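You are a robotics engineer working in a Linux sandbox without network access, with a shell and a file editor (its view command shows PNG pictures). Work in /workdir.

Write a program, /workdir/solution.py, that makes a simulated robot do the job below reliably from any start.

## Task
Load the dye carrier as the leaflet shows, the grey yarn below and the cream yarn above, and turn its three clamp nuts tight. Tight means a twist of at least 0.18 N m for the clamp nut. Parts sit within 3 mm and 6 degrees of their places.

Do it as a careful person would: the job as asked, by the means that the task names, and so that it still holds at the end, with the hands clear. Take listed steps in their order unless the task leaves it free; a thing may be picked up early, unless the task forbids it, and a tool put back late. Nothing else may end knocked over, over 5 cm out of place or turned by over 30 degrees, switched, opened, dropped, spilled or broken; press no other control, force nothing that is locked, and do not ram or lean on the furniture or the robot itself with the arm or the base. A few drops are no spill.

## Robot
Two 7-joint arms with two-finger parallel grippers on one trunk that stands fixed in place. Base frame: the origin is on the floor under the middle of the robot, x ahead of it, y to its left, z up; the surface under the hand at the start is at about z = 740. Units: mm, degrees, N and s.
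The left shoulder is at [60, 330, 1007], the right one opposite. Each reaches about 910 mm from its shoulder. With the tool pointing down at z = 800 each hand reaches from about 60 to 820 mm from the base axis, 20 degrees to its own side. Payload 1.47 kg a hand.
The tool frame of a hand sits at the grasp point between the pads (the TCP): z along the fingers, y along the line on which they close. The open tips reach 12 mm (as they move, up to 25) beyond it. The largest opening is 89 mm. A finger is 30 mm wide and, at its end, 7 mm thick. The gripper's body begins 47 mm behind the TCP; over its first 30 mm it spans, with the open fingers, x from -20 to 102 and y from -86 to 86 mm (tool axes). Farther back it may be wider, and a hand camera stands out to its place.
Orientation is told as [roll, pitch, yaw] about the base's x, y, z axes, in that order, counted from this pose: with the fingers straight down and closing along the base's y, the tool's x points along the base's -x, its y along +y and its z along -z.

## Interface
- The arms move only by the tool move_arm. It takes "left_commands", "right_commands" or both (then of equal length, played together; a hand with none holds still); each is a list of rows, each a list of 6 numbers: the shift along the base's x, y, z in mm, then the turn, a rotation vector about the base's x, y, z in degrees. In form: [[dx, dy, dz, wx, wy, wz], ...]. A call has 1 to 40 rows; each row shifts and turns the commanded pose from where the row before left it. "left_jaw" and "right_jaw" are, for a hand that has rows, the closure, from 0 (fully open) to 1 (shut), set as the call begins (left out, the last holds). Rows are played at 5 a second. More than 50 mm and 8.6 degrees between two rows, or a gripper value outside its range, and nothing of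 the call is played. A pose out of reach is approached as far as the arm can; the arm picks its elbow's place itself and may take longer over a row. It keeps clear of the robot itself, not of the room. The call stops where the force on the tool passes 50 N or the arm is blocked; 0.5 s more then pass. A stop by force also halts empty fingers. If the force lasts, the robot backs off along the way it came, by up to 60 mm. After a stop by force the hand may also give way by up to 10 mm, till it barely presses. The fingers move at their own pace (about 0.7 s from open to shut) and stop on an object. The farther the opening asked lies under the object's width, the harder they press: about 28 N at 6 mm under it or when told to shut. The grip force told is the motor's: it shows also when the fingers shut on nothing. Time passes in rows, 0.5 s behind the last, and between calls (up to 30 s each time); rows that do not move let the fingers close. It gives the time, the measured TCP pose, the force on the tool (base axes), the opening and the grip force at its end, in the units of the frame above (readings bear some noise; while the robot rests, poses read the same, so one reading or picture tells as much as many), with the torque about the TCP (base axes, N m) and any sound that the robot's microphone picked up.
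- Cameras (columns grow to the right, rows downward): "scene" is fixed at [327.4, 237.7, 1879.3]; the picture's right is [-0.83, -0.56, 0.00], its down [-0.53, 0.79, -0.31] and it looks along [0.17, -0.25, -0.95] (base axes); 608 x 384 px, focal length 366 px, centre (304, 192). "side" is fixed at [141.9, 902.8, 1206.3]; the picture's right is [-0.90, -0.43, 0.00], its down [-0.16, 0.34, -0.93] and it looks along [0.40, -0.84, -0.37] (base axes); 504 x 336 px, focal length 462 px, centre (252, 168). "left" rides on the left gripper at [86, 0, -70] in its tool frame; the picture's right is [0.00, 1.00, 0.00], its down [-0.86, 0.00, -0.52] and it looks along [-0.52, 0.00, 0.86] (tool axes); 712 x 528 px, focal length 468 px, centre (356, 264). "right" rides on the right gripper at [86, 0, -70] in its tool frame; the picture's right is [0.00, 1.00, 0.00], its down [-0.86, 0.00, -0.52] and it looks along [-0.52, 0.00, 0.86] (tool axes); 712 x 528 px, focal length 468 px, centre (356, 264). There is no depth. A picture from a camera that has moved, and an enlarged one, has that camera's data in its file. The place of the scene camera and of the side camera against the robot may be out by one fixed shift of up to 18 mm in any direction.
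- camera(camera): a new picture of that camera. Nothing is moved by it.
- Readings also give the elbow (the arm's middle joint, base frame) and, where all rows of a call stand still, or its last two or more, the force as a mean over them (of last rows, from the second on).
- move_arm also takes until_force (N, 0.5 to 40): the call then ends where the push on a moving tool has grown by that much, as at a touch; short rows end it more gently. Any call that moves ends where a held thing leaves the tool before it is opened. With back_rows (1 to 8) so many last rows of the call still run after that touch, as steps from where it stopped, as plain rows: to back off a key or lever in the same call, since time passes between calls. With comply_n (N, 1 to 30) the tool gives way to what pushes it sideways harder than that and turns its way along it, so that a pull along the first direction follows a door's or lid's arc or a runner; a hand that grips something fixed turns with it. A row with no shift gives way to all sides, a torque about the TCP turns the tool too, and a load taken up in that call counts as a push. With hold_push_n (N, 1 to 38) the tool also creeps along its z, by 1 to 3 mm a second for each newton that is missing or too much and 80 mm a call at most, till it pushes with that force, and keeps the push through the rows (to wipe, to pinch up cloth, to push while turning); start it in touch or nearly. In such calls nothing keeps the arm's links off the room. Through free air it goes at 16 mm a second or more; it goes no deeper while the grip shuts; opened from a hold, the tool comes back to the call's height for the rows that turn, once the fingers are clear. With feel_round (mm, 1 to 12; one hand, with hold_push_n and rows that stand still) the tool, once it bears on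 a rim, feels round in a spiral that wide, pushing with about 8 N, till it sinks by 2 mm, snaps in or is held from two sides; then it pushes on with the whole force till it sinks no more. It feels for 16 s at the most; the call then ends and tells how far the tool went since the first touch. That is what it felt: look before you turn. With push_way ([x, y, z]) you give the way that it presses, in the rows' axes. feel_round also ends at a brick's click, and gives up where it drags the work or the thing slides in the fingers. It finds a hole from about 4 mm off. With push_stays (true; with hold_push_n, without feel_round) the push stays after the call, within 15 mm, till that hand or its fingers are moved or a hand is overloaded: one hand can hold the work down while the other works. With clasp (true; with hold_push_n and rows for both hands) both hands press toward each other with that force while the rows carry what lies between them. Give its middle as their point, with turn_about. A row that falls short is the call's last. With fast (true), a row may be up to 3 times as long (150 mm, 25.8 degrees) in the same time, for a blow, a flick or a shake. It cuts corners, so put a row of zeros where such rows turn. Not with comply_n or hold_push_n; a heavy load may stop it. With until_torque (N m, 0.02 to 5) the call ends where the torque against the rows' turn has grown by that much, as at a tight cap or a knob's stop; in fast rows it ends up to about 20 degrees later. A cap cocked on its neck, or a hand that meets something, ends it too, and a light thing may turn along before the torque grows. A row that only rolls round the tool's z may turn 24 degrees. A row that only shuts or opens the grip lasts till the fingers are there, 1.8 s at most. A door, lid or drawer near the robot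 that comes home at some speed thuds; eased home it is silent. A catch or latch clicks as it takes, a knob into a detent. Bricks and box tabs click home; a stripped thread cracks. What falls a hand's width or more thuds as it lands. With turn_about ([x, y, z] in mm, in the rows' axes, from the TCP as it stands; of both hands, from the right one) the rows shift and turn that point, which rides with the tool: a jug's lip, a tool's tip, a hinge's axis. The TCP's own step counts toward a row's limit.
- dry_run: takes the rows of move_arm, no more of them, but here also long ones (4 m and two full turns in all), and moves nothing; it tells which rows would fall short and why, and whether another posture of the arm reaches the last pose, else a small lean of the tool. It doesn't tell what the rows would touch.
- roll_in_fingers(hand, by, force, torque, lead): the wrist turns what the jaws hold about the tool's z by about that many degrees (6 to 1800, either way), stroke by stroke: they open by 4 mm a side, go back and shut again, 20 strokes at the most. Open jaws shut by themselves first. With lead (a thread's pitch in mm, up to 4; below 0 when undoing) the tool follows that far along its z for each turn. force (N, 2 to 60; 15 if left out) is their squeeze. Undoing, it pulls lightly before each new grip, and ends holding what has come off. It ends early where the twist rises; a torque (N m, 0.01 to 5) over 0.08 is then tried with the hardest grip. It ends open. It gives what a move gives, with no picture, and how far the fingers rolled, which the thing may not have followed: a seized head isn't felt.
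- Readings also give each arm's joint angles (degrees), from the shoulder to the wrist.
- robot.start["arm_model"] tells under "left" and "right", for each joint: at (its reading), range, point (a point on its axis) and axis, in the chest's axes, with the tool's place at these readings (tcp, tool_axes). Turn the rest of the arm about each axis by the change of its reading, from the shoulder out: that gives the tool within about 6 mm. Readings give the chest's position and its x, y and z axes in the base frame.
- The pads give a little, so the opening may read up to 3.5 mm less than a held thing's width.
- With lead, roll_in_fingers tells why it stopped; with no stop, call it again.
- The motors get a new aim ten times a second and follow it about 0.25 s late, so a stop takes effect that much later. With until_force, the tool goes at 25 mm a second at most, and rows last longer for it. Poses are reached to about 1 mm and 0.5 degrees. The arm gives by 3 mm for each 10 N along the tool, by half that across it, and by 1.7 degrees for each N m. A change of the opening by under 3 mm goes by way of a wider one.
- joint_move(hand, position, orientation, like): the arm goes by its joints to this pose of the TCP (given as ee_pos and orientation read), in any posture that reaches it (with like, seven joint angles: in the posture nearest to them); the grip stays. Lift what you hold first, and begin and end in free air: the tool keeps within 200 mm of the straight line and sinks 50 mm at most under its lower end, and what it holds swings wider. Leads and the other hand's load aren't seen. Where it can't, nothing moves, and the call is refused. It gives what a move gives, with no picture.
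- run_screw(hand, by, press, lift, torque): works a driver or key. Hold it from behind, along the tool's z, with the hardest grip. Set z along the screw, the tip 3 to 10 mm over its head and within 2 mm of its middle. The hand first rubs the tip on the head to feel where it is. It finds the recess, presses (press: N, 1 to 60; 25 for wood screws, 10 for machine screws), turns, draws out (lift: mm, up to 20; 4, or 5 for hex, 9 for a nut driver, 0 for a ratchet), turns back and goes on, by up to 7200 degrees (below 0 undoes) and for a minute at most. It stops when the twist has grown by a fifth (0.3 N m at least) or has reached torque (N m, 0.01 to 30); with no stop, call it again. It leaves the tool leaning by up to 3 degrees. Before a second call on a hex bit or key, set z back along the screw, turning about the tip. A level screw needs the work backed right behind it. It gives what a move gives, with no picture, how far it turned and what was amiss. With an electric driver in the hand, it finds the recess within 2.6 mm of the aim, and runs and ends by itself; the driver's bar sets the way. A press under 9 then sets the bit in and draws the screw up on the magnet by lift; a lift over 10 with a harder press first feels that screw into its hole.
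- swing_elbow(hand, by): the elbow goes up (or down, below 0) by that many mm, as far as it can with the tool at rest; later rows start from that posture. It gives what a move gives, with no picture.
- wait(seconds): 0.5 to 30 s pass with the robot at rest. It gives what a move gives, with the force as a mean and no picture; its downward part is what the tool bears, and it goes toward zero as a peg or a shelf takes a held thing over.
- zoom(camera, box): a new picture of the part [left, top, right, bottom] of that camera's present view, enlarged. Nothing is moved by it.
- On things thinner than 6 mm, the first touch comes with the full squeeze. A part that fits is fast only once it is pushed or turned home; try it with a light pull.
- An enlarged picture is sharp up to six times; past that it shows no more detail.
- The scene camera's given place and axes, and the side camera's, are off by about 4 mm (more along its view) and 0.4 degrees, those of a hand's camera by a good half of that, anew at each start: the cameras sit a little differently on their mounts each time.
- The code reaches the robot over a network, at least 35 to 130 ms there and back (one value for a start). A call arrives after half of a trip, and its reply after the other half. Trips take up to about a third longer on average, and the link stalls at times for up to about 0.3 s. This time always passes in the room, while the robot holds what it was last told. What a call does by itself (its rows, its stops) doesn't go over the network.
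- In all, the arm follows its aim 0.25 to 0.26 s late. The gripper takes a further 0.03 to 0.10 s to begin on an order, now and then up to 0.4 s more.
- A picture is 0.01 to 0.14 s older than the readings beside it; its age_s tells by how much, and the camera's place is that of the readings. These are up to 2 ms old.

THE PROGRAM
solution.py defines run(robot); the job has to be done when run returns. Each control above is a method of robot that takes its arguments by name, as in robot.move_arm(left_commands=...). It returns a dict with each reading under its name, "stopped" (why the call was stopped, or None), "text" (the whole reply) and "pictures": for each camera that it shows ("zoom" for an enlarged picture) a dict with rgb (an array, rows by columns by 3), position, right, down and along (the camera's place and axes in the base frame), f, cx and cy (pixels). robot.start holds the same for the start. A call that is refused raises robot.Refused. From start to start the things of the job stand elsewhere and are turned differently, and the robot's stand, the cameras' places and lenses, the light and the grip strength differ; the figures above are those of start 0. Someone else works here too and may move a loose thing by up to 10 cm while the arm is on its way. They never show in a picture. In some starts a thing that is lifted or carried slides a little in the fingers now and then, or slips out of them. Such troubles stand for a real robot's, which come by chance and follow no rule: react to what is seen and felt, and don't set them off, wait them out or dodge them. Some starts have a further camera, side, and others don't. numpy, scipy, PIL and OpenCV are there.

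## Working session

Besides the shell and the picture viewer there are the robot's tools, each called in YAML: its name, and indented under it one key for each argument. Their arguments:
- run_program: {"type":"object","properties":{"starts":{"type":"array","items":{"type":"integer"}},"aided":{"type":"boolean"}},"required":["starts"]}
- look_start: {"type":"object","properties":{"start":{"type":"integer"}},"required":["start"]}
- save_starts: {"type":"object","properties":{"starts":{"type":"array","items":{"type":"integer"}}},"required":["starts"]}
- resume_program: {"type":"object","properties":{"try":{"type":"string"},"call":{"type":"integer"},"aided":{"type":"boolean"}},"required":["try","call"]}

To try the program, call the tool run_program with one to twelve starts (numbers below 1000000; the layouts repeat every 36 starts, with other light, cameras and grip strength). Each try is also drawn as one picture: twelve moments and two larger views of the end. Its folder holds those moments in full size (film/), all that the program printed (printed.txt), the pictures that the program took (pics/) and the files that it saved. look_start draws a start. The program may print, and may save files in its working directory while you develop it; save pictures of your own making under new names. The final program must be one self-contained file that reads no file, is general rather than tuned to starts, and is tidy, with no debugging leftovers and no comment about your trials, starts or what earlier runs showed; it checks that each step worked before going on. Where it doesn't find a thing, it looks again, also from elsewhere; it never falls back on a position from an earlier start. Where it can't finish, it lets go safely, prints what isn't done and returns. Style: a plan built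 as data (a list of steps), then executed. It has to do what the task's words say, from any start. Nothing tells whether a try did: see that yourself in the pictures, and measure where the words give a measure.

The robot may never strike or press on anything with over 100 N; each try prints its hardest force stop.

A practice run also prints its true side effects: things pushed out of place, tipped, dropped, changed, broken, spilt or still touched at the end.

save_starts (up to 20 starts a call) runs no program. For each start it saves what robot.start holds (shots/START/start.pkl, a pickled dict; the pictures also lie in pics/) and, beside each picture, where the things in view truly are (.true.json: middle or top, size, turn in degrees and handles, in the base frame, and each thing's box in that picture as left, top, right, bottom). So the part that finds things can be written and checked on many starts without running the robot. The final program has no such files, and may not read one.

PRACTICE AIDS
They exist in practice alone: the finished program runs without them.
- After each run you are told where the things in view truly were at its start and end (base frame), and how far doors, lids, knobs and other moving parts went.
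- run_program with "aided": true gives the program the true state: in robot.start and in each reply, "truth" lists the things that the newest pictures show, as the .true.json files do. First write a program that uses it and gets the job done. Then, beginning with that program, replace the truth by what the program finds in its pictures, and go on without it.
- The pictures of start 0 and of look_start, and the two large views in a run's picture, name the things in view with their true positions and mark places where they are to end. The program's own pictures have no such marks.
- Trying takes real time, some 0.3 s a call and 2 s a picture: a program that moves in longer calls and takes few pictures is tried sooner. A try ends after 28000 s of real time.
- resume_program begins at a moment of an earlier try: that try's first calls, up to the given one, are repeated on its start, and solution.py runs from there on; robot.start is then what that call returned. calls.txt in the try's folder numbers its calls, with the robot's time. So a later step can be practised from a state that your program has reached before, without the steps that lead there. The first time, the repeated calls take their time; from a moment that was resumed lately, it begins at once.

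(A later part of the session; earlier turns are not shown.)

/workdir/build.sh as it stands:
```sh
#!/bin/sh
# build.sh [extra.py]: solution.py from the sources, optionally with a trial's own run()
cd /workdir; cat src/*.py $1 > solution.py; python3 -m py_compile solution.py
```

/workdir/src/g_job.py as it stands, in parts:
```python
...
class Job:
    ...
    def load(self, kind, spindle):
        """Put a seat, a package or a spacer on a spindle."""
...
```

View /workdir/runs/037_start175/film.png

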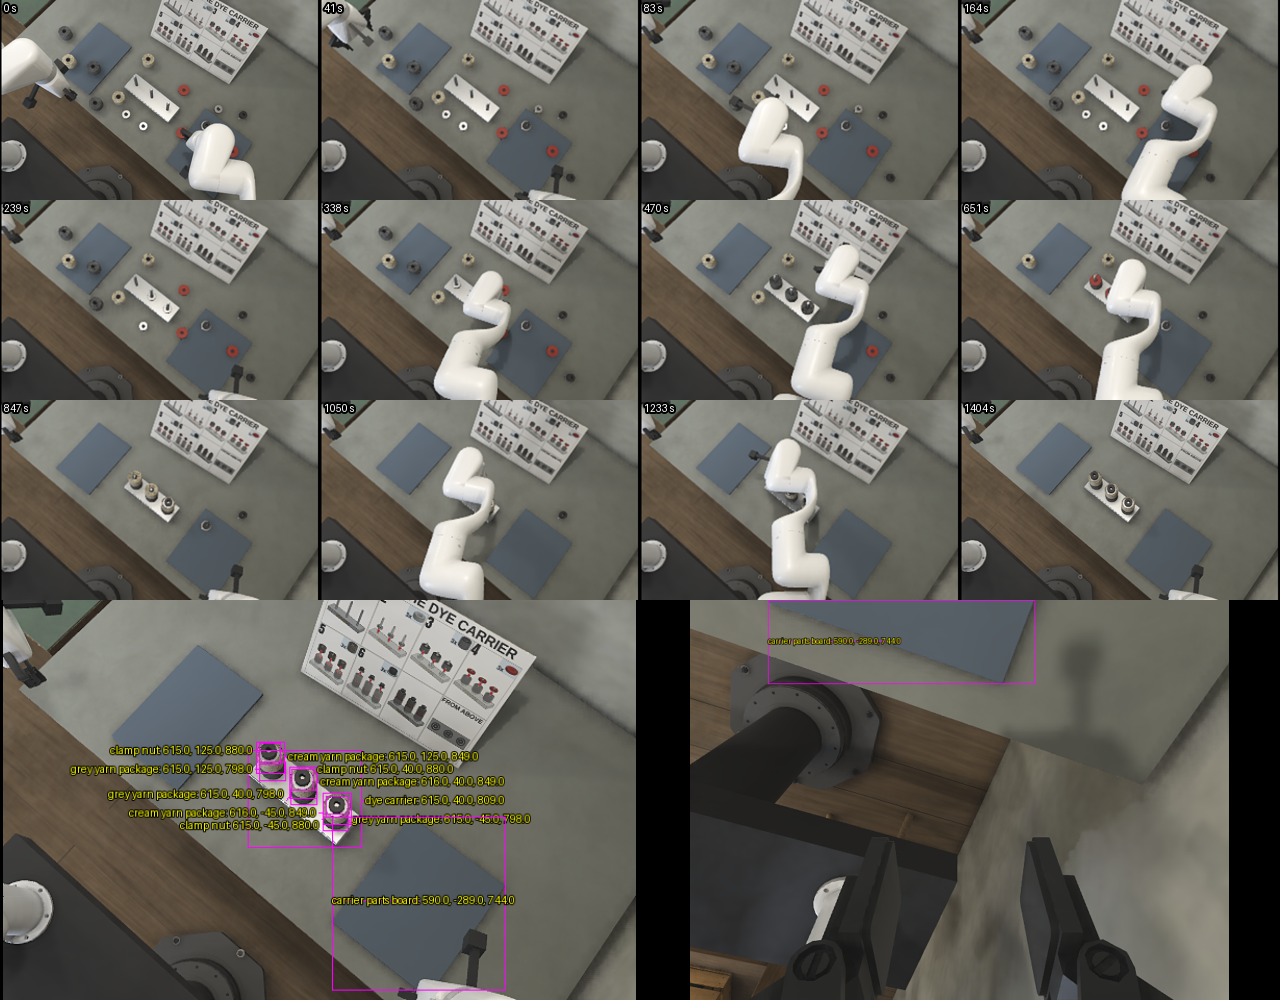

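```bash
cd /workdir/runs/037_start168 && awk '$1>70 && $1<200 {printf "%s:%s%s ", $1, $2, ($4=="move_arm"?"":substr($4,1,1))}' calls.txt; echo; cat > /workdir/picposes.py <<'E'
import json, numpy as np, sys, glob
LENS=np.array([85.6,0,-70.]);LA=np.array([[0, 1, 0], [-0.8565, 0, -0.5162], [-0.5162, 0, 0.8565]])
run=sys.argv[1]; lo,hi=int(sys.argv[2]),int(sys.argv[3])
cams=[int(l.split()[0]) for l in open(run+'/calls.txt') if 'camera' in l]
pics=sorted((p for p in glob.glob(run+'/pics/*.json') if not p.split('/')[-1].startswith('000')),key=lambda p:int(p.split('/')[-1].split('_')[0]))
for c,p in zip(cams,pics):
    if lo<=c<=hi:
        j=json.load(open(p));A=np.array([j['right'],j['down'],j['along']]);T=A.T@LA
        print(c,p.split('/')[-1],(np.array(j['position'])-T@LENS).round(0),'facing',np.degrees(np.arctan2(T[1,0],T[0,0])).round(),'up',(-T[:,2]).round(2))
E
python3 /workdir/picposes.py . 70 200
```

```text
71:137.0 72:138.5 73:139.9 74:141.3 75:142.7 76:142.7c 77:147.9 78:147.9c 79:149.2 80:151.9 81:153.3 82:154.3 83:155.3 84:157.0 85:157.8 86:159.5 87:161.2 88:162.7 89:164.9 90:167.0 91:167.1c 92:168.9 93:168.9c 94:170.2 95:171.2 96:172.1 97:173.1 98:174.1 99:179.5 100:180.5 101:182.8 102:182.8c 103:187.9 104:189.4 105:190.8 106:192.1 107:193.5 108:194.9 109:195.6 110:195.7c 111:200.8 112:200.9c 113:202.2 114:204.5 115:205.5 116:206.5 117:207.4 118:208.4 119:210.0 120:211.7 121:212.4 122:214.2 123:215.8 124:217.3 125:218.7 126:220.1 127:221.4 128:222.9 129:224.3 130:225.7 131:226.6 132:226.7c 133:229.0 134:229.1c 135:230.3 136:231.4 137:233.0 138:234.4 139:235.2 140:235.2c 141:237.1 142:237.1c 143:238.4 144:239.4 145:240.3 146:241.3 147:242.3 148:247.7 149:248.7 150:250.8 151:250.9c 152:254.5 153:255.9 154:257.4 155:258.9 156:260.1 157:260.1c 158:262.7 159:262.8c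 160:264.2 161:266.6 162:267.5 163:269.1 164:270.1 165:270.1c 166:272.6 167:274.0 168:275.4 169:276.8 170:276.9c 171:282.0 172:282.1c 173:283.3 174:285.7 175:287.1 176:288.6 177:289.4 178:291.0 179:292.6 180:294.1 181:295.5 182:296.9 183:298.2 184:299.6 185:300.6 186:300.6c 187:302.3 188:302.4c 189:303.6 190:304.6 191:305.6 192:306.6 193:311.9 194:313.3 195:315.5 196:315.6c 197:320.9 198:322.4 199:324.6 
76 094_right.json [819. -27. 942.] facing 23.0 up [-0.49 -0.22  0.85]
78 096_right.json [820. -27. 839.] facing 23.0 up [-0.49 -0.22  0.85]
91 111_right.json [665.  41. 942.] facing 30.0 up [-0.46 -0.26  0.85]
93 113_right.json [703.  64. 923.] facing 30.0 up [-0.46 -0.27  0.84]
102 124_right.json [703.  62. 942.] facing 30.0 up [-0.46 -0.26  0.85]
110 133_right.json [ 530. -401.  941.] facing -74.0 up [-0.13  0.01  0.99]
112 136_right.json [ 531. -399.  839.] facing -74.0 up [-0.13  0.06  0.99]
132 158_right.json [601.  46. 941.] facing 60.0 up [-0.27 -0.45  0.85]
134 160_right.json [624.  85. 922.] facing 60.0 up [-0.27 -0.46  0.85]
140 167_right.json [601.  44. 943.] facing 61.0 up [-0.3  -0.52  0.8 ]
142 169_right.json [623.  83. 923.] facing 61.0 up [-0.3  -0.52  0.8 ]
151 179_right.json [625.  83. 943.] facing 60.0 up [-0.3  -0.52  0.8 ]
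157 185_right.json [ 734. -191.  943.] facing 12.0 up [-0. -0.  1.]
159 188_right.json [ 737. -188.  909.] facing 12.0 up [0.06 0.03 1.  ]
165 194_right.json [ 736. -193.  939.] facing 12.0 up [ 0.04 -0.    1.  ]
170 200_right.json [ 750. -175.  942.] facing -20.0 up [-0.34  0.28  0.9 ]
172 202_right.json [ 749. -174.  839.] facing -20.0 up [-0.34  0.27  0.9 ]
186 217_right.json [511.  81. 943.] facing 45.0 up [-0.37 -0.38  0.85]
188 219_right.json [542. 113. 924.] facing 45.0 up [-0.37 -0.38  0.85]
196 228_right.json [542. 111. 939.] facing 45.0 up [-0.38 -0.37  0.85]
```

```bash
cd /workdir && grep -c "did not get to its place" runs/*/printed.txt | grep -v ":0"; cat > solution.py <<'E'
def run(robot):
    print('\n'.join(l for l in robot.start['text'].split('\n') if not l.startswith('left')))
E
```

```text
runs/014_start0/printed.txt:1
runs/018_start12/printed.txt:1
runs/020_start26/printed.txt:1
runs/021_start69/printed.txt:9
runs/027_start108/printed.txt:1
runs/037_start168/printed.txt:1
```

resume_program:
  try: "037_start168"
  call: 158

```text
start 168: the program ran to its end; ended at 265 s after 0 calls; force stops 0; side effects: none; picture: runs/038_start168/film.png
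truly, at the start (base frame, mm): dye carrier middle [629.0, 91.0, 809.0], turned -17.0 degrees; grey yarn package middle [840.0, 367.0, 761.0], turned 172.0 degrees; grey yarn package middle [719.0, 414.0, 770.0], turned -127.0 degrees; grey yarn package middle [582.0, 441.0, 770.0], turned 165.0 degrees; cream yarn package middle [590.0, 239.0, 768.0], turned 76.0 degrees; cream yarn package middle [828.0, 199.0, 761.0], turned -20.0 degrees; cream yarn package middle [490.0, 321.0, 770.0], turned 21.0 degrees; steel seat middle [827.0, -25.0, 746.0], turned 23.0 degrees; red spacer middle [606.0, -45.0, 744.0], turned 163.0 degrees; steel seat middle [538.0, -396.0, 755.0], turned 123.0 degrees; red spacer middle [737.0, -51.0, 744.0], turned -115.0 degrees; steel seat middle [749.0, -188.0, 755.0], turned 47.0 degrees; red spacer middle [565.0, -187.0, 753.0], turned 54.0 degrees; clamp nut middle [529.0, -62.0, 750.0], turned -179.0 degrees; clamp nut middle [600.0, -261.0, 759.0], turned -52.0 degrees; clamp nut middle [552.0, -474.0, 750.0], turned -46.0 degrees
truly, at the end (base frame, mm): dye carrier middle [629.0, 91.0, 809.0], turned -17.0 degrees; grey yarn package middle [840.0, 367.0, 761.0], turned 172.0 degrees; grey yarn package middle [719.0, 414.0, 770.0], turned -127.0 degrees; grey yarn package middle [582.0, 441.0, 770.0], turned 165.0 degrees; cream yarn package middle [590.0, 239.0, 768.0], turned 76.0 degrees; cream yarn package middle [828.0, 199.0, 761.0], turned -20.0 degrees; cream yarn package middle [490.0, 321.0, 770.0], turned 21.0 degrees; steel seat middle [710.0, 66.0, 770.0], turned 30.0 degrees; red spacer middle [606.0, -45.0, 744.0], turned 163.0 degrees; steel seat middle [629.0, 91.0, 770.0], turned -110.0 degrees; red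 spacer middle [737.0, -51.0, 744.0], turned -115.0 degrees; steel seat middle [750.0, -188.0, 755.0], turned 47.0 degrees; red spacer middle [565.0, -187.0, 753.0], turned 54.0 degrees; clamp nut middle [529.0, -62.0, 750.0], turned -179.0 degrees; clamp nut middle [600.0, -261.0, 759.0], turned -52.0 degrees; clamp nut middle [552.0, -474.0, 750.0], turned -46.0 degrees
time_s: 265.2
right_ee_pos: [737.7, -188.1, 908.0]
right_orientation: [0.9, -3.2, -168.0]
right_ft_force: [0.3, 0.8, -0.1]
right_torque: [0.02, -0.01, -0.02]
right_finger_gap: 88.9
right_gripper_force: 0.1
right_joint angles: [13.5, 64.0, -5.5, 27.2, 3.9, 92.0, -1.0]
right_elbow: [337.9, -268.8, 1088.4]
right hand out of reach, approached as far as the arm can: row 8 (row 8: the arm is stretched; short by 5.0 mm and 1.0 degrees)
right joints allow a turn about the tool's z of: [180.0, -180.0]
chest position: [0.1, -0.0, 1007.0]
chest axes: [[1.0, 0.0, 0.0], [0.0, 1.0, 0.0], [0.0, 0.0, 1.0]]
```

```bash
cd /workdir && cat > solution.py <<'E'
def run(robot):
    print('\n'.join(l for l in robot.start['text'].split('\n') if l.startswith('right') and 'force' not in l and 'torque' not in l))
E
```

```text
(no output)
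```

resume_program:
  try: "037_start168"
  call: 156

```text
start 168: the program ran to its end; ended at 263 s after 0 calls; force stops 0; side effects: none; picture: runs/039_start168/film.png
truly, at the start (base frame, mm): dye carrier middle [629.0, 91.0, 809.0], turned -17.0 degrees; grey yarn package middle [840.0, 367.0, 761.0], turned 172.0 degrees; grey yarn package middle [719.0, 414.0, 770.0], turned -127.0 degrees; grey yarn package middle [582.0, 441.0, 770.0], turned 165.0 degrees; cream yarn package middle [590.0, 239.0, 768.0], turned 76.0 degrees; cream yarn package middle [828.0, 199.0, 761.0], turned -20.0 degrees; cream yarn package middle [490.0, 321.0, 770.0], turned 21.0 degrees; steel seat middle [827.0, -25.0, 746.0], turned 23.0 degrees; red spacer middle [606.0, -45.0, 744.0], turned 163.0 degrees; steel seat middle [538.0, -396.0, 755.0], turned 123.0 degrees; red spacer middle [737.0, -51.0, 744.0], turned -115.0 degrees; steel seat middle [749.0, -188.0, 755.0], turned 47.0 degrees; red spacer middle [565.0, -187.0, 753.0], turned 54.0 degrees; clamp nut middle [529.0, -62.0, 750.0], turned -179.0 degrees; clamp nut middle [600.0, -261.0, 759.0], turned -52.0 degrees; clamp nut middle [552.0, -474.0, 750.0], turned -46.0 degrees
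truly, at the end (base frame, mm): dye carrier middle [629.0, 91.0, 809.0], turned -17.0 degrees; grey yarn package middle [840.0, 367.0, 761.0], turned 172.0 degrees; grey yarn package middle [719.0, 414.0, 770.0], turned -127.0 degrees; grey yarn package middle [582.0, 441.0, 770.0], turned 165.0 degrees; cream yarn package middle [590.0, 239.0, 768.0], turned 76.0 degrees; cream yarn package middle [828.0, 199.0, 761.0], turned -20.0 degrees; cream yarn package middle [490.0, 321.0, 770.0], turned 21.0 degrees; steel seat middle [710.0, 66.0, 770.0], turned 30.0 degrees; red spacer middle [606.0, -45.0, 744.0], turned 163.0 degrees; steel seat middle [629.0, 91.0, 770.0], turned -110.0 degrees; red spacer middle [737.0, -51.0, 744.0], turned -115.0 degrees; steel seat middle [750.0, -188.0, 755.0], turned 47.0 degrees; red spacer middle [565.0, -187.0, 753.0], turned 54.0 degrees; clamp nut middle [529.0, -62.0, 750.0], turned -179.0 degrees; clamp nut middle [600.0, -261.0, 759.0], turned -52.0 degrees; clamp nut middle [552.0, -474.0, 750.0], turned -46.0 degrees
right_ee_pos: [733.9, -191.0, 940.8]
right_orientation: [0.0, 0.1, -168.0]
right_finger_gap: 88.9
right_joint angles: [14.0, 52.1, -5.6, 43.9, 4.4, 84.1, -1.9]
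right_elbow: [318.4, -270.5, 1146.5]
right joints allow a turn about the tool's z of: [180.0, -180.0]
```

```bash
cd /workdir && ./build.sh && cmp solution.py solution_037.py && echo restored
```

```text
restored
```

run_program:
  starts: [178,179,180,181,182,183,184,185,186,187,188,189]

```text
start 178: the program ran to its end; ended at 1417 s after 730 calls; force stops 0; side effects: none; picture: runs/040_start178/film.png
truly, at the start (base frame, mm): dye carrier middle [648.0, 18.0, 809.0], turned 69.0 degrees; grey yarn package middle [731.0, 219.0, 766.0], turned 166.0 degrees; grey yarn package middle [492.0, 501.0, 761.0], turned -150.0 degrees; grey yarn package middle [405.0, 60.0, 761.0], turned -175.0 degrees; cream yarn package middle [512.0, 43.0, 761.0], turned -85.0 degrees; cream yarn package middle [643.0, 319.0, 770.0], turned 15.0 degrees; cream yarn package middle [513.0, 214.0, 770.0], turned 4.0 degrees; steel seat middle [531.0, -86.0, 746.0], turned 86.0 degrees; red spacer middle [771.0, -438.0, 744.0], turned -123.0 degrees; steel seat middle [450.0, -180.0, 746.0], turned -122.0 degrees; red spacer middle [700.0, -162.0, 744.0], turned 108.0 degrees; steel seat middle [396.0, -287.0, 755.0], turned -102.0 degrees; red spacer middle [800.0, -291.0, 744.0], turned -56.0 degrees; clamp nut middle [402.0, -11.0, 750.0], turned 4.0 degrees; clamp nut middle [454.0, -83.0, 750.0], turned -82.0 degrees; clamp nut middle [535.0, -265.0, 759.0], turned -154.0 degrees
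truly, at the end (base frame, mm): dye carrier middle [648.0, 17.0, 809.0], turned 69.0 degrees; grey yarn package middle [648.0, 17.0, 798.0], turned -173.0 degrees; grey yarn package middle [678.0, 97.0, 798.0], turned 171.0 degrees; grey yarn package middle [619.0, -62.0, 798.0], turned 166.0 degrees; cream yarn package middle [619.0, -62.0, 849.0], turned -91.0 degrees; cream yarn package middle [678.0, 97.0, 849.0], turned 0.0 degrees; cream yarn package middle [649.0, 17.0, 849.0], turned 15.0 degrees; steel seat middle [648.0, 17.0, 770.0], turned 69.0 degrees; red spacer middle [679.0, 97.0, 823.0], turned -57.0 degrees; steel seat middle [679.0, 96.0, 770.0], turned -84.0 degrees; red spacer middle [619.0, -62.0, 823.0], turned 127.0 degrees; steel seat middle [619.0, -62.0, 770.0], turned -76.0 degrees; red spacer middle [649.0, 17.0, 823.0], turned -27.0 degrees; clamp nut middle [678.0, 97.0, 880.0], turned -136.0 degrees; clamp nut middle [648.0, 17.0, 880.0], turned 133.0 degrees; clamp nut middle [618.0, -62.0, 880.0], turned 56.0 degrees
Trouble with "put a grey yarn package on spindle 2": the left hand did not get to its place
Nut 1 is tight at 0.31 N m.
Nut 2 is tight at 0.34 N m.
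Nut 3 is tight at 0.36 N m.
Done.

start 179: the program ran to its end; ended at 1391 s after 769 calls; force stops 0; side effects: none; picture: runs/040_start179/film.png
truly, at the start (base frame, mm): dye carrier middle [625.0, -29.0, 809.0], turned -90.0 degrees; grey yarn package middle [661.0, 367.0, 770.0], turned 3.0 degrees; grey yarn package middle [553.0, 372.0, 770.0], turned 129.0 degrees; grey yarn package middle [499.0, 270.0, 770.0], turned -43.0 degrees; cream yarn package middle [796.0, 220.0, 761.0], turned 44.0 degrees; cream yarn package middle [492.0, 131.0, 761.0], turned -87.0 degrees; cream yarn package middle [722.0, 103.0, 761.0], turned 161.0 degrees; steel seat middle [535.0, -32.0, 746.0], turned 51.0 degrees; red spacer middle [429.0, -420.0, 744.0], turned 77.0 degrees; steel seat middle [789.0, -185.0, 746.0], turned -163.0 degrees; red spacer middle [561.0, -481.0, 751.0], turned -19.0 degrees; steel seat middle [491.0, -139.0, 746.0], turned -111.0 degrees; red spacer middle [724.0, -488.0, 750.0], turned 47.0 degrees; clamp nut middle [735.0, -96.0, 750.0], turned -63.0 degrees; clamp nut middle [473.0, 52.0, 750.0], turned -175.0 degrees; clamp nut middle [624.0, -249.0, 759.0], turned 91.0 degrees
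truly, at the end (base frame, mm): dye carrier middle [625.0, -29.0, 809.0], turned -90.0 degrees; grey yarn package middle [625.0, -113.0, 798.0], turned -26.0 degrees; grey yarn package middle [624.0, 56.0, 798.0], turned 100.0 degrees; grey yarn package middle [624.0, -29.0, 798.0], turned -105.0 degrees; cream yarn package middle [625.0, -28.0, 849.0], turned 26.0 degrees; cream yarn package middle [625.0, -113.0, 849.0], turned -120.0 degrees; cream yarn package middle [624.0, 56.0, 849.0], turned 159.0 degrees; steel seat middle [625.0, 56.0, 770.0], turned 162.0 degrees; red spacer middle [625.0, -28.0, 823.0], turned 119.0 degrees; steel seat middle [625.0, -113.0, 770.0], turned -164.0 degrees; red spacer middle [625.0, 56.0, 823.0], turned 106.0 degrees; steel seat middle [625.0, -29.0, 770.0], turned -112.0 degrees; clamp nut middle [625.0, -29.0, 880.0], turned 99.0 degrees; clamp nut middle [625.0, 56.0, 880.0], turned 32.0 degrees; clamp nut middle [624.0, -114.0, 880.0], turned -69.0 degrees; carrier parts board middle [622.0, -352.0, 744.0], turned -92.0 degrees
Trouble with "put a red spacer on spindle 3": the right hand was stopped: stopped in row 6 (right hand): the held thing left the tool; the commanded pose is now the measured one
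Nut 1 is tight at 0.34 N m.
Nut 2 is tight at 0.31 N m.
Nut 3 is tight at 0.29 N m.
Done.

start 180: the program ran to its end; ended at 1408 s after 745 calls; force stops 0; side effects: none; picture: runs/040_start180/film.png
truly, at the start (base frame, mm): dye carrier middle [513.0, -37.0, 809.0], turned -12.0 degrees; grey yarn package middle [645.0, 509.0, 766.0], turned -62.0 degrees; grey yarn package middle [537.0, 148.0, 761.0], turned 41.0 degrees; grey yarn package middle [418.0, 190.0, 761.0], turned -118.0 degrees; cream yarn package middle [702.0, 410.0, 767.0], turned 176.0 degrees; cream yarn package middle [503.0, 286.0, 770.0], turned 18.0 degrees; cream yarn package middle [593.0, 255.0, 767.0], turned 175.0 degrees; steel seat middle [380.0, -300.0, 751.0], turned -142.0 degrees; red spacer middle [690.0, -78.0, 744.0], turned -9.0 degrees; steel seat middle [553.0, -482.0, 746.0], turned -146.0 degrees; red spacer middle [584.0, -257.0, 753.0], turned -138.0 degrees; steel seat middle [399.0, -363.0, 755.0], turned -19.0 degrees; red spacer middle [456.0, -219.0, 753.0], turned -91.0 degrees; clamp nut middle [802.0, -320.0, 750.0], turned -123.0 degrees; clamp nut middle [707.0, 103.0, 750.0], turned 20.0 degrees; clamp nut middle [393.0, -465.0, 750.0], turned -175.0 degrees
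truly, at the end (base frame, mm): dye carrier middle [514.0, -37.0, 809.0], turned -12.0 degrees; grey yarn package middle [431.0, -18.0, 798.0], turned -130.0 degrees; grey yarn package middle [596.0, -54.0, 798.0], turned 22.0 degrees; grey yarn package middle [514.0, -36.0, 798.0], turned -148.0 degrees; cream yarn package middle [431.0, -19.0, 849.0], turned 120.0 degrees; cream yarn package middle [596.0, -54.0, 849.0], turned -13.0 degrees; cream yarn package middle [513.0, -36.0, 849.0], turned 142.0 degrees; steel seat middle [513.0, -36.0, 770.0], turned 158.0 degrees; red spacer middle [431.0, -19.0, 823.0], turned 11.0 degrees; steel seat middle [597.0, -55.0, 770.0], turned -73.0 degrees; red spacer middle [596.0, -54.0, 823.0], turned -120.0 degrees; steel seat middle [431.0, -19.0, 770.0], turned 31.0 degrees; red spacer middle [514.0, -36.0, 823.0], turned -75.0 degrees; clamp nut middle [597.0, -54.0, 880.0], turned 101.0 degrees; clamp nut middle [430.0, -19.0, 880.0], turned -177.0 degrees; clamp nut middle [514.0, -37.0, 880.0], turned 77.0 degrees
Nut 1 is tight at 0.30 N m.
Trouble with "put a clamp nut on spindle 2": the fingers did not close on the clamp nut
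Nut 2 is tight at 0.32 N m.
Nut 3 is tight at 0.34 N m.
Done.

start 181: the program ran to its end; ended at 1398 s after 778 calls; force stops 0; side effects: none; picture: runs/040_start181/film.png
truly, at the start (base frame, mm): dye carrier middle [638.0, -4.0, 809.0], turned -94.0 degrees; grey yarn package middle [753.0, 40.0, 761.0], turned -17.0 degrees; grey yarn package middle [497.0, 141.0, 761.0], turned -75.0 degrees; grey yarn package middle [757.0, 161.0, 761.0], turned 136.0 degrees; cream yarn package middle [568.0, 491.0, 761.0], turned 21.0 degrees; cream yarn package middle [479.0, 473.0, 766.0], turned -120.0 degrees; cream yarn package middle [506.0, 47.0, 761.0], turned -176.0 degrees; steel seat middle [471.0, -102.0, 746.0], turned -41.0 degrees; red spacer middle [446.0, -174.0, 744.0], turned -69.0 degrees; steel seat middle [706.0, -345.0, 755.0], turned -121.0 degrees; red spacer middle [492.0, -524.0, 744.0], turned 85.0 degrees; steel seat middle [719.0, -522.0, 746.0], turned -176.0 degrees; red spacer middle [646.0, -522.0, 744.0], turned -20.0 degrees; clamp nut middle [735.0, -183.0, 750.0], turned -44.0 degrees; clamp nut middle [847.0, -416.0, 750.0], turned 103.0 degrees; clamp nut middle [778.0, -87.0, 750.0], turned -149.0 degrees
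truly, at the end (base frame, mm): dye carrier middle [638.0, -4.0, 809.0], turned -94.0 degrees; grey yarn package middle [632.0, -89.0, 798.0], turned -22.0 degrees; grey yarn package middle [645.0, 81.0, 798.0], turned -80.0 degrees; grey yarn package middle [638.0, -3.0, 798.0], turned 118.0 degrees; cream yarn package middle [639.0, -4.0, 849.0], turned 24.0 degrees; cream yarn package middle [645.0, 81.0, 849.0], turned -173.0 degrees; cream yarn package middle [632.0, -89.0, 849.0], turned 177.0 degrees; steel seat middle [645.0, 80.0, 770.0], turned -26.0 degrees; red spacer middle [644.0, 81.0, 823.0], turned -49.0 degrees; steel seat middle [632.0, -89.0, 770.0], turned -88.0 degrees; red spacer middle [632.0, -89.0, 823.0], turned 136.0 degrees; steel seat middle [639.0, -4.0, 770.0], turned -114.0 degrees; red spacer middle [639.0, -4.0, 823.0], turned 35.0 degrees; clamp nut middle [638.0, -4.0, 880.0], turned 120.0 degrees; clamp nut middle [645.0, 81.0, 880.0], turned -80.0 degrees; clamp nut middle [632.0, -89.0, 880.0], turned 29.0 degrees
Trouble with "put a steel seat on spindle 3": something is in the way of the left hand
Nut 1 is tight at 0.33 N m.
Nut 2 is tight at 0.31 N m.
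Nut 3 is tight at 0.30 N m.
Done.

start 182: the program ran to its end; ended at 1456 s after 736 calls; force stops 0; side effects: none; picture: runs/040_start182/film.png
truly, at the start (base frame, mm): dye carrier middle [575.0, 147.0, 809.0], turned -78.0 degrees; grey yarn package middle [720.0, 209.0, 761.0], turned 65.0 degrees; grey yarn package middle [460.0, 234.0, 761.0], turned -95.0 degrees; grey yarn package middle [649.0, 563.0, 761.0], turned -88.0 degrees; cream yarn package middle [665.0, 463.0, 770.0], turned -139.0 degrees; cream yarn package middle [504.0, 461.0, 770.0], turned -99.0 degrees; cream yarn package middle [579.0, 348.0, 770.0], turned -64.0 degrees; steel seat middle [743.0, -176.0, 753.0], turned -120.0 degrees; red spacer middle [769.0, -74.0, 744.0], turned -172.0 degrees; steel seat middle [452.0, -75.0, 746.0], turned 131.0 degrees; red spacer middle [455.0, 58.0, 744.0], turned 140.0 degrees; steel seat middle [894.0, -196.0, 746.0], turned 67.0 degrees; red spacer middle [638.0, -71.0, 744.0], turned -47.0 degrees; clamp nut middle [686.0, -267.0, 759.0], turned -142.0 degrees; clamp nut middle [643.0, -417.0, 750.0], turned 99.0 degrees; clamp nut middle [733.0, 45.0, 750.0], turned -174.0 degrees
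truly, at the end (base frame, mm): dye carrier middle [575.0, 147.0, 809.0], turned -78.0 degrees; grey yarn package middle [574.0, 146.0, 798.0], turned 61.0 degrees; grey yarn package middle [557.0, 230.0, 798.0], turned -147.0 degrees; grey yarn package middle [592.0, 64.0, 798.0], turned -141.0 degrees; cream yarn package middle [574.0, 147.0, 849.0], turned -167.0 degrees; cream yarn package middle [592.0, 64.0, 849.0], turned -141.0 degrees; cream yarn package middle [557.0, 230.0, 849.0], turned -80.0 degrees; steel seat middle [575.0, 147.0, 770.0], turned -106.0 degrees; red spacer middle [575.0, 146.0, 823.0], turned -163.0 degrees; steel seat middle [557.0, 230.0, 770.0], turned 169.0 degrees; red spacer middle [557.0, 229.0, 823.0], turned 161.0 degrees; red spacer middle [593.0, 64.0, 823.0], turned -76.0 degrees; clamp nut middle [592.0, 64.0, 880.0], turned 91.0 degrees; clamp nut middle [575.0, 147.0, 880.0], turned -59.0 degrees; clamp nut middle [557.0, 230.0, 880.0], turned 32.0 degrees; yarn package board middle [570.0, 402.0, 744.0], turned -88.0 degrees
Trouble with "put a steel seat on spindle 1": the right hand was stopped: stopped in row 6 (right hand): the held thing left the tool; the commanded pose is now the measured one
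Nut 1 is tight at 0.32 N m.
Nut 2 is tight at 0.34 N m.
Nut 3 is tight at 0.33 N m.
Done.

start 183: the program ran to its end; ended at 1605 s after 823 calls; force stops 0; side effects: none; picture: runs/040_start183/film.png
truly, at the start (base frame, mm): dye carrier middle [506.0, 55.0, 809.0], turned 140.0 degrees; grey yarn package middle [584.0, 302.0, 770.0], turned -167.0 degrees; grey yarn package middle [484.0, 479.0, 761.0], turned 29.0 degrees; grey yarn package middle [659.0, 443.0, 761.0], turned 153.0 degrees; cream yarn package middle [415.0, 266.0, 770.0], turned 153.0 degrees; cream yarn package middle [324.0, 224.0, 766.0], turned -14.0 degrees; cream yarn package middle [750.0, 288.0, 761.0], turned -44.0 degrees; steel seat middle [311.0, -119.0, 746.0], turned -36.0 degrees; red spacer middle [551.0, -175.0, 750.0], turned -110.0 degrees; steel seat middle [317.0, -376.0, 746.0], turned 76.0 degrees; red spacer middle [554.0, -274.0, 753.0], turned 67.0 degrees; steel seat middle [423.0, -487.0, 746.0], turned -66.0 degrees; red spacer middle [384.0, -137.0, 744.0], turned -5.0 degrees; clamp nut middle [412.0, -399.0, 759.0], turned 11.0 degrees; clamp nut middle [351.0, -245.0, 757.0], turned -64.0 degrees; clamp nut middle [630.0, -390.0, 759.0], turned -102.0 degrees
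truly, at the end (base frame, mm): dye carrier middle [506.0, 55.0, 809.0], turned 140.0 degrees; grey yarn package middle [441.0, 110.0, 798.0], turned 164.0 degrees; grey yarn package middle [571.0, 1.0, 798.0], turned -24.0 degrees; grey yarn package middle [506.0, 55.0, 798.0], turned 110.0 degrees; cream yarn package middle [442.0, 111.0, 849.0], turned 135.0 degrees; cream yarn package middle [571.0, 0.0, 849.0], turned -55.0 degrees; cream yarn package middle [505.0, 55.0, 849.0], turned -74.0 degrees; steel seat middle [506.0, 54.0, 770.0], turned 2.0 degrees; red spacer middle [506.0, 55.0, 823.0], turned -32.0 degrees; steel seat middle [441.0, 109.0, 770.0], turned -99.0 degrees; red spacer middle [571.0, 1.0, 823.0], turned 77.0 degrees; steel seat middle [571.0, 0.0, 770.0], turned -4.0 degrees; red spacer middle [442.0, 110.0, 823.0], turned 24.0 degrees; clamp nut middle [506.0, 55.0, 880.0], turned -101.0 degrees; clamp nut middle [441.0, 110.0, 880.0], turned -149.0 degrees; clamp nut middle [571.0, 0.0, 880.0], turned 137.0 degrees
Trouble with "put a grey yarn package on spindle 3": a grey yarn package is not where it was
Nut 1 is tight at 0.30 N m.
Nut 2 is tight at 0.31 N m.
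Nut 3 is tight at 0.30 N m.
Done.

start 184: the program ran to its end; ended at 1480 s after 755 calls; force stops 0; side effects: none; picture: runs/040_start184/film.png
truly, at the start (base frame, mm): dye carrier middle [515.0, -10.0, 809.0], turned -90.0 degrees; grey yarn package middle [614.0, 137.0, 761.0], turned -30.0 degrees; grey yarn package middle [413.0, 117.0, 761.0], turned -22.0 degrees; grey yarn package middle [506.0, 294.0, 770.0], turned -76.0 degrees; cream yarn package middle [626.0, 327.0, 770.0], turned 144.0 degrees; cream yarn package middle [637.0, 439.0, 766.0], turned -124.0 degrees; cream yarn package middle [373.0, -7.0, 761.0], turned 7.0 degrees; steel seat middle [320.0, -88.0, 746.0], turned -153.0 degrees; red spacer middle [403.0, -99.0, 744.0], turned -104.0 degrees; steel seat middle [640.0, -121.0, 746.0], turned 95.0 degrees; red spacer middle [623.0, -200.0, 751.0], turned 13.0 degrees; steel seat middle [490.0, -178.0, 746.0], turned 32.0 degrees; red spacer middle [377.0, -207.0, 753.0], turned -165.0 degrees; clamp nut middle [626.0, -501.0, 750.0], turned -132.0 degrees; clamp nut middle [330.0, -386.0, 750.0], turned 121.0 degrees; clamp nut middle [673.0, -295.0, 750.0], turned 175.0 degrees
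truly, at the end (base frame, mm): dye carrier middle [514.0, -10.0, 809.0], turned -90.0 degrees; grey yarn package middle [514.0, 75.0, 798.0], turned -38.0 degrees; grey yarn package middle [513.0, -10.0, 798.0], turned -41.0 degrees; grey yarn package middle [512.0, -95.0, 798.0], turned -120.0 degrees; cream yarn package middle [514.0, 75.0, 849.0], turned 114.0 degrees; cream yarn package middle [512.0, -95.0, 849.0], turned 180.0 degrees; cream yarn package middle [513.0, -10.0, 849.0], turned -12.0 degrees; steel seat middle [514.0, 75.0, 770.0], turned -127.0 degrees; red spacer middle [513.0, -95.0, 823.0], turned -101.0 degrees; steel seat middle [514.0, -10.0, 770.0], turned 72.0 degrees; red spacer middle [513.0, -10.0, 823.0], turned -15.0 degrees; steel seat middle [513.0, -95.0, 770.0], turned -45.0 degrees; red spacer middle [514.0, 75.0, 823.0], turned -75.0 degrees; clamp nut middle [514.0, -10.0, 880.0], turned 131.0 degrees; clamp nut middle [514.0, 75.0, 880.0], turned 134.0 degrees; clamp nut middle [513.0, -95.0, 880.0], turned 36.0 degrees
Trouble with "put a steel seat on spindle 3": the fingers did not close on the steel seat
Nut 1 is tight at 0.31 N m.
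Nut 2 is tight at 0.37 N m.
Nut 3 is tight at 0.32 N m.
Done.

start 185: the program ran to its end; ended at 1393 s after 807 calls; force stops 0; side effects: none; picture: runs/040_start185/film.png
truly, at the start (base frame, mm): dye carrier middle [610.0, -7.0, 809.0], turned 10.0 degrees; grey yarn package middle [634.0, 119.0, 761.0], turned 3.0 degrees; grey yarn package middle [391.0, 266.0, 765.0], turned -153.0 degrees; grey yarn package middle [610.0, 413.0, 761.0], turned -160.0 degrees; cream yarn package middle [629.0, 256.0, 770.0], turned 179.0 degrees; cream yarn package middle [514.0, 119.0, 761.0], turned 12.0 degrees; cream yarn package middle [725.0, 151.0, 761.0], turned 6.0 degrees; steel seat middle [423.0, 81.0, 746.0], turned -84.0 degrees; red spacer middle [732.0, -241.0, 744.0], turned -102.0 degrees; steel seat middle [606.0, -159.0, 746.0], turned -30.0 degrees; red spacer middle [469.0, -569.0, 744.0], turned 78.0 degrees; steel seat middle [378.0, -398.0, 746.0], turned 21.0 degrees; red spacer middle [464.0, -337.0, 753.0], turned 94.0 degrees; clamp nut middle [583.0, -243.0, 755.0], turned 67.0 degrees; clamp nut middle [416.0, -204.0, 750.0], turned -48.0 degrees; clamp nut middle [694.0, -485.0, 757.0], turned -18.0 degrees
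truly, at the end (base frame, mm): dye carrier middle [609.0, -7.0, 809.0], turned 10.0 degrees; grey yarn package middle [610.0, -7.0, 798.0], turned -4.0 degrees; grey yarn package middle [693.0, 8.0, 798.0], turned -41.0 degrees; grey yarn package middle [527.0, -22.0, 798.0], turned 159.0 degrees; cream yarn package middle [609.0, -7.0, 849.0], turned 161.0 degrees; cream yarn package middle [525.0, -23.0, 849.0], turned -7.0 degrees; cream yarn package middle [693.0, 7.0, 849.0], turned 23.0 degrees; steel seat middle [609.0, -7.0, 770.0], turned -107.0 degrees; red spacer middle [692.0, 8.0, 823.0], turned -83.0 degrees; steel seat middle [526.0, -23.0, 770.0], turned -16.0 degrees; red spacer middle [609.0, -7.0, 823.0], turned 134.0 degrees; steel seat middle [693.0, 7.0, 770.0], turned -143.0 degrees; red spacer middle [526.0, -22.0, 823.0], turned 125.0 degrees; clamp nut middle [526.0, -22.0, 880.0], turned -76.0 degrees; clamp nut middle [609.0, -7.0, 880.0], turned 173.0 degrees; clamp nut middle [693.0, 7.0, 880.0], turned 143.0 degrees
Nut 1 is tight at 0.32 N m.
Nut 2 is tight at 0.30 N m.
Nut 3 is tight at 0.33 N m.
Done.

start 186: the program ran to its end; ended at 1475 s after 812 calls; force stops 0; side effects: none; picture: runs/040_start186/film.png
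truly, at the start (base frame, mm): dye carrier middle [551.0, -10.0, 809.0], turned 178.0 degrees; grey yarn package middle [467.0, 124.0, 761.0], turned -121.0 degrees; grey yarn package middle [447.0, 293.0, 766.0], turned 122.0 degrees; grey yarn package middle [659.0, 123.0, 761.0], turned 109.0 degrees; cream yarn package middle [818.0, 297.0, 761.0], turned 4.0 degrees; cream yarn package middle [757.0, 64.0, 761.0], turned 76.0 degrees; cream yarn package middle [539.0, 538.0, 761.0], turned 25.0 degrees; steel seat middle [707.0, -456.0, 746.0], turned -105.0 degrees; red spacer middle [771.0, -292.0, 744.0], turned -106.0 degrees; steel seat middle [553.0, -194.0, 755.0], turned -180.0 degrees; red spacer middle [817.0, -391.0, 744.0], turned -17.0 degrees; steel seat middle [516.0, -107.0, 746.0], turned -21.0 degrees; red spacer middle [448.0, -237.0, 752.0], turned 64.0 degrees; clamp nut middle [718.0, -99.0, 750.0], turned 156.0 degrees; clamp nut middle [591.0, -460.0, 750.0], turned -91.0 degrees; clamp nut middle [680.0, -223.0, 759.0], turned -69.0 degrees
truly, at the end (base frame, mm): dye carrier middle [551.0, -10.0, 809.0], turned 179.0 degrees; grey yarn package middle [635.0, -13.0, 798.0], turned -139.0 degrees; grey yarn package middle [551.0, -11.0, 798.0], turned 105.0 degrees; grey yarn package middle [465.0, -9.0, 798.0], turned 90.0 degrees; cream yarn package middle [636.0, -13.0, 849.0], turned -28.0 degrees; cream yarn package middle [551.0, -11.0, 849.0], turned 72.0 degrees; cream yarn package middle [466.0, -8.0, 849.0], turned -15.0 degrees; steel seat middle [636.0, -13.0, 770.0], turned -46.0 degrees; red spacer middle [551.0, -11.0, 823.0], turned -74.0 degrees; steel seat middle [551.0, -11.0, 770.0], turned -95.0 degrees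; red spacer middle [636.0, -13.0, 823.0], turned 14.0 degrees; steel seat middle [466.0, -8.0, 770.0], turned -7.0 degrees; red spacer middle [466.0, -9.0, 823.0], turned 126.0 degrees; clamp nut middle [551.0, -10.0, 880.0], turned -14.0 degrees; clamp nut middle [466.0, -8.0, 880.0], turned 171.0 degrees; clamp nut middle [636.0, -13.0, 880.0], turned 147.0 degrees
Trouble with "put a steel seat on spindle 2": the right hand was stopped: stopped in row 3 (right hand): the held thing left the tool; the commanded pose is now the measured one
Trouble with "put a cream yarn package on spindle 1": the left hand was stopped: stopped in row 15 (left hand): the held thing left the tool; the commanded pose is now the measured one
Nut 1 is tight at 0.38 N m.
Nut 2 is tight at 0.36 N m.
Nut 3 is tight at 0.29 N m.
Done.

start 187: the program ran to its end; ended at 1426 s after 828 calls; force stops 0; side effects: none; picture: runs/040_start187/film.png
truly, at the start (base frame, mm): dye carrier middle [686.0, 107.0, 809.0], turned -59.0 degrees; grey yarn package middle [836.0, 452.0, 761.0], turned 100.0 degrees; grey yarn package middle [461.0, -38.0, 761.0], turned -3.0 degrees; grey yarn package middle [660.0, 407.0, 770.0], turned -119.0 degrees; cream yarn package middle [413.0, 222.0, 761.0], turned 111.0 degrees; cream yarn package middle [503.0, 199.0, 761.0], turned 66.0 degrees; cream yarn package middle [486.0, 108.0, 761.0], turned -82.0 degrees; steel seat middle [435.0, -206.0, 746.0], turned 81.0 degrees; red spacer middle [621.0, -351.0, 753.0], turned -109.0 degrees; steel seat middle [703.0, -352.0, 755.0], turned -113.0 degrees; red spacer middle [544.0, -257.0, 753.0], turned 16.0 degrees; steel seat middle [460.0, -370.0, 755.0], turned 29.0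 degrees; red spacer middle [544.0, -451.0, 744.0], turned 87.0 degrees; clamp nut middle [591.0, -176.0, 759.0], turned 158.0 degrees; clamp nut middle [580.0, -93.0, 750.0], turned -42.0 degrees; clamp nut middle [819.0, -283.0, 750.0], turned -96.0 degrees
truly, at the end (base frame, mm): dye carrier middle [686.0, 107.0, 809.0], turned -59.0 degrees; grey yarn package middle [729.0, 34.0, 798.0], turned 58.0 degrees; grey yarn package middle [641.0, 179.0, 798.0], turned 29.0 degrees; grey yarn package middle [685.0, 107.0, 798.0], turned -162.0 degrees; cream yarn package middle [641.0, 179.0, 849.0], turned 108.0 degrees; cream yarn package middle [686.0, 106.0, 849.0], turned 75.0 degrees; cream yarn package middle [730.0, 33.0, 849.0], turned -148.0 degrees; steel seat middle [642.0, 179.0, 770.0], turned 78.0 degrees; red spacer middle [641.0, 179.0, 823.0], turned -61.0 degrees; steel seat middle [730.0, 34.0, 770.0], turned -78.0 degrees; red spacer middle [686.0, 106.0, 823.0], turned 93.0 degrees; steel seat middle [686.0, 107.0, 770.0], turned 169.0 degrees; red spacer middle [730.0, 33.0, 823.0], turned -169.0 degrees; clamp nut middle [642.0, 179.0, 880.0], turned 26.0 degrees; clamp nut middle [686.0, 107.0, 880.0], turned 169.0 degrees; clamp nut middle [730.0, 34.0, 880.0], turned 33.0 degrees
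Nut 1 is tight at 0.29 N m.
Nut 2 is tight at 0.31 N m.
Nut 3 is tight at 0.29 N m.
Done.

start 188: the program ran to its end; ended at 1406 s after 769 calls; force stops 0; side effects: none; picture: runs/040_start188/film.png
truly, at the start (base frame, mm): dye carrier middle [506.0, 135.0, 809.0], turned -168.0 degrees; grey yarn package middle [607.0, 452.0, 770.0], turned 85.0 degrees; grey yarn package middle [611.0, 558.0, 761.0], turned 12.0 degrees; grey yarn package middle [447.0, 490.0, 770.0], turned 109.0 degrees; cream yarn package middle [711.0, 204.0, 761.0], turned -101.0 degrees; cream yarn package middle [411.0, 277.0, 766.0], turned -94.0 degrees; cream yarn package middle [753.0, 425.0, 761.0], turned 24.0 degrees; steel seat middle [698.0, -108.0, 752.0], turned -21.0 degrees; red spacer middle [425.0, -431.0, 744.0], turned 74.0 degrees; steel seat middle [542.0, -54.0, 746.0], turned 139.0 degrees; red spacer middle [396.0, -108.0, 751.0], turned -78.0 degrees; steel seat middle [796.0, -350.0, 746.0], turned -117.0 degrees; red spacer middle [412.0, 8.0, 744.0], turned -14.0 degrees; clamp nut middle [551.0, -345.0, 759.0], turned 127.0 degrees; clamp nut middle [632.0, -1.0, 750.0], turned -9.0 degrees; clamp nut middle [814.0, -253.0, 750.0], turned 123.0 degrees
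truly, at the end (base frame, mm): dye carrier middle [506.0, 135.0, 809.0], turned -168.0 degrees; grey yarn package middle [422.0, 119.0, 798.0], turned 45.0 degrees; grey yarn package middle [505.0, 136.0, 798.0], turned -43.0 degrees; grey yarn package middle [588.0, 153.0, 798.0], turned 70.0 degrees; cream yarn package middle [505.0, 136.0, 849.0], turned -95.0 degrees; cream yarn package middle [589.0, 153.0, 849.0], turned -96.0 degrees; cream yarn package middle [422.0, 118.0, 849.0], turned -18.0 degrees; steel seat middle [422.0, 118.0, 770.0], turned 4.0 degrees; red spacer middle [505.0, 135.0, 823.0], turned 153.0 degrees; steel seat middle [589.0, 153.0, 770.0], turned 163.0 degrees; red spacer middle [588.0, 153.0, 823.0], turned -58.0 degrees; steel seat middle [505.0, 135.0, 770.0], turned -55.0 degrees; red spacer middle [422.0, 119.0, 823.0], turned 4.0 degrees; clamp nut middle [506.0, 135.0, 880.0], turned 8.0 degrees; clamp nut middle [589.0, 152.0, 880.0], turned -155.0 degrees; clamp nut middle [422.0, 118.0, 880.0], turned 9.0 degrees
Trouble with "put a steel seat on spindle 2": the steel seat is not seen on its spindle
Nut 1 is tight at 0.30 N m.
Nut 2 is tight at 0.35 N m.
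Nut 3 is tight at 0.30 N m.
Done.

start 189: the program ran to its end; ended at 1375 s after 724 calls; force stops 0; side effects: none; picture: runs/040_start189/film.png
truly, at the start (base frame, mm): dye carrier middle [599.0, 71.0, 809.0], turned 37.0 degrees; grey yarn package middle [670.0, 528.0, 761.0], turned 89.0 degrees; grey yarn package middle [430.0, 499.0, 761.0], turned 146.0 degrees; grey yarn package middle [575.0, 455.0, 770.0], turned 124.0 degrees; cream yarn package middle [809.0, 329.0, 761.0], turned -101.0 degrees; cream yarn package middle [411.0, 200.0, 761.0], turned 127.0 degrees; cream yarn package middle [406.0, 69.0, 761.0], turned 3.0 degrees; steel seat middle [519.0, -251.0, 755.0], turned 175.0 degrees; red spacer middle [555.0, -465.0, 744.0], turned 67.0 degrees; steel seat middle [475.0, -101.0, 746.0], turned 107.0 degrees; red spacer middle [433.0, -391.0, 753.0], turned -71.0 degrees; steel seat middle [748.0, -340.0, 746.0], turned -105.0 degrees; red spacer middle [646.0, -470.0, 744.0], turned -147.0 degrees; clamp nut middle [405.0, -37.0, 750.0], turned 124.0 degrees; clamp nut middle [593.0, -125.0, 750.0], turned 133.0 degrees; clamp nut middle [584.0, -343.0, 759.0], turned -35.0 degrees
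truly, at the end (base frame, mm): dye carrier middle [598.0, 71.0, 809.0], turned 37.0 degrees; grey yarn package middle [530.0, 20.0, 798.0], turned 46.0 degrees; grey yarn package middle [666.0, 121.0, 798.0], turned 107.0 degrees; grey yarn package middle [598.0, 71.0, 798.0], turned 81.0 degrees; cream yarn package middle [530.0, 19.0, 849.0], turned -106.0 degrees; cream yarn package middle [666.0, 121.0, 849.0], turned 136.0 degrees; cream yarn package middle [598.0, 70.0, 849.0], turned 33.0 degrees; steel seat middle [530.0, 20.0, 770.0], turned -166.0 degrees; red spacer middle [598.0, 70.0, 823.0], turned 122.0 degrees; steel seat middle [666.0, 121.0, 770.0], turned 133.0 degrees; red spacer middle [530.0, 19.0, 823.0], turned -30.0 degrees; steel seat middle [598.0, 71.0, 770.0], turned -129.0 degrees; red spacer middle [666.0, 122.0, 823.0], turned -93.0 degrees; clamp nut middle [666.0, 122.0, 880.0], turned -10.0 degrees; clamp nut middle [598.0, 71.0, 880.0], turned -54.0 degrees; clamp nut middle [530.0, 20.0, 880.0], turned -161.0 degrees
Nut 1 is tight at 0.30 N m.
Nut 2 is tight at 0.31 N m.
Nut 3 is tight at 0.31 N m.
Done.
```

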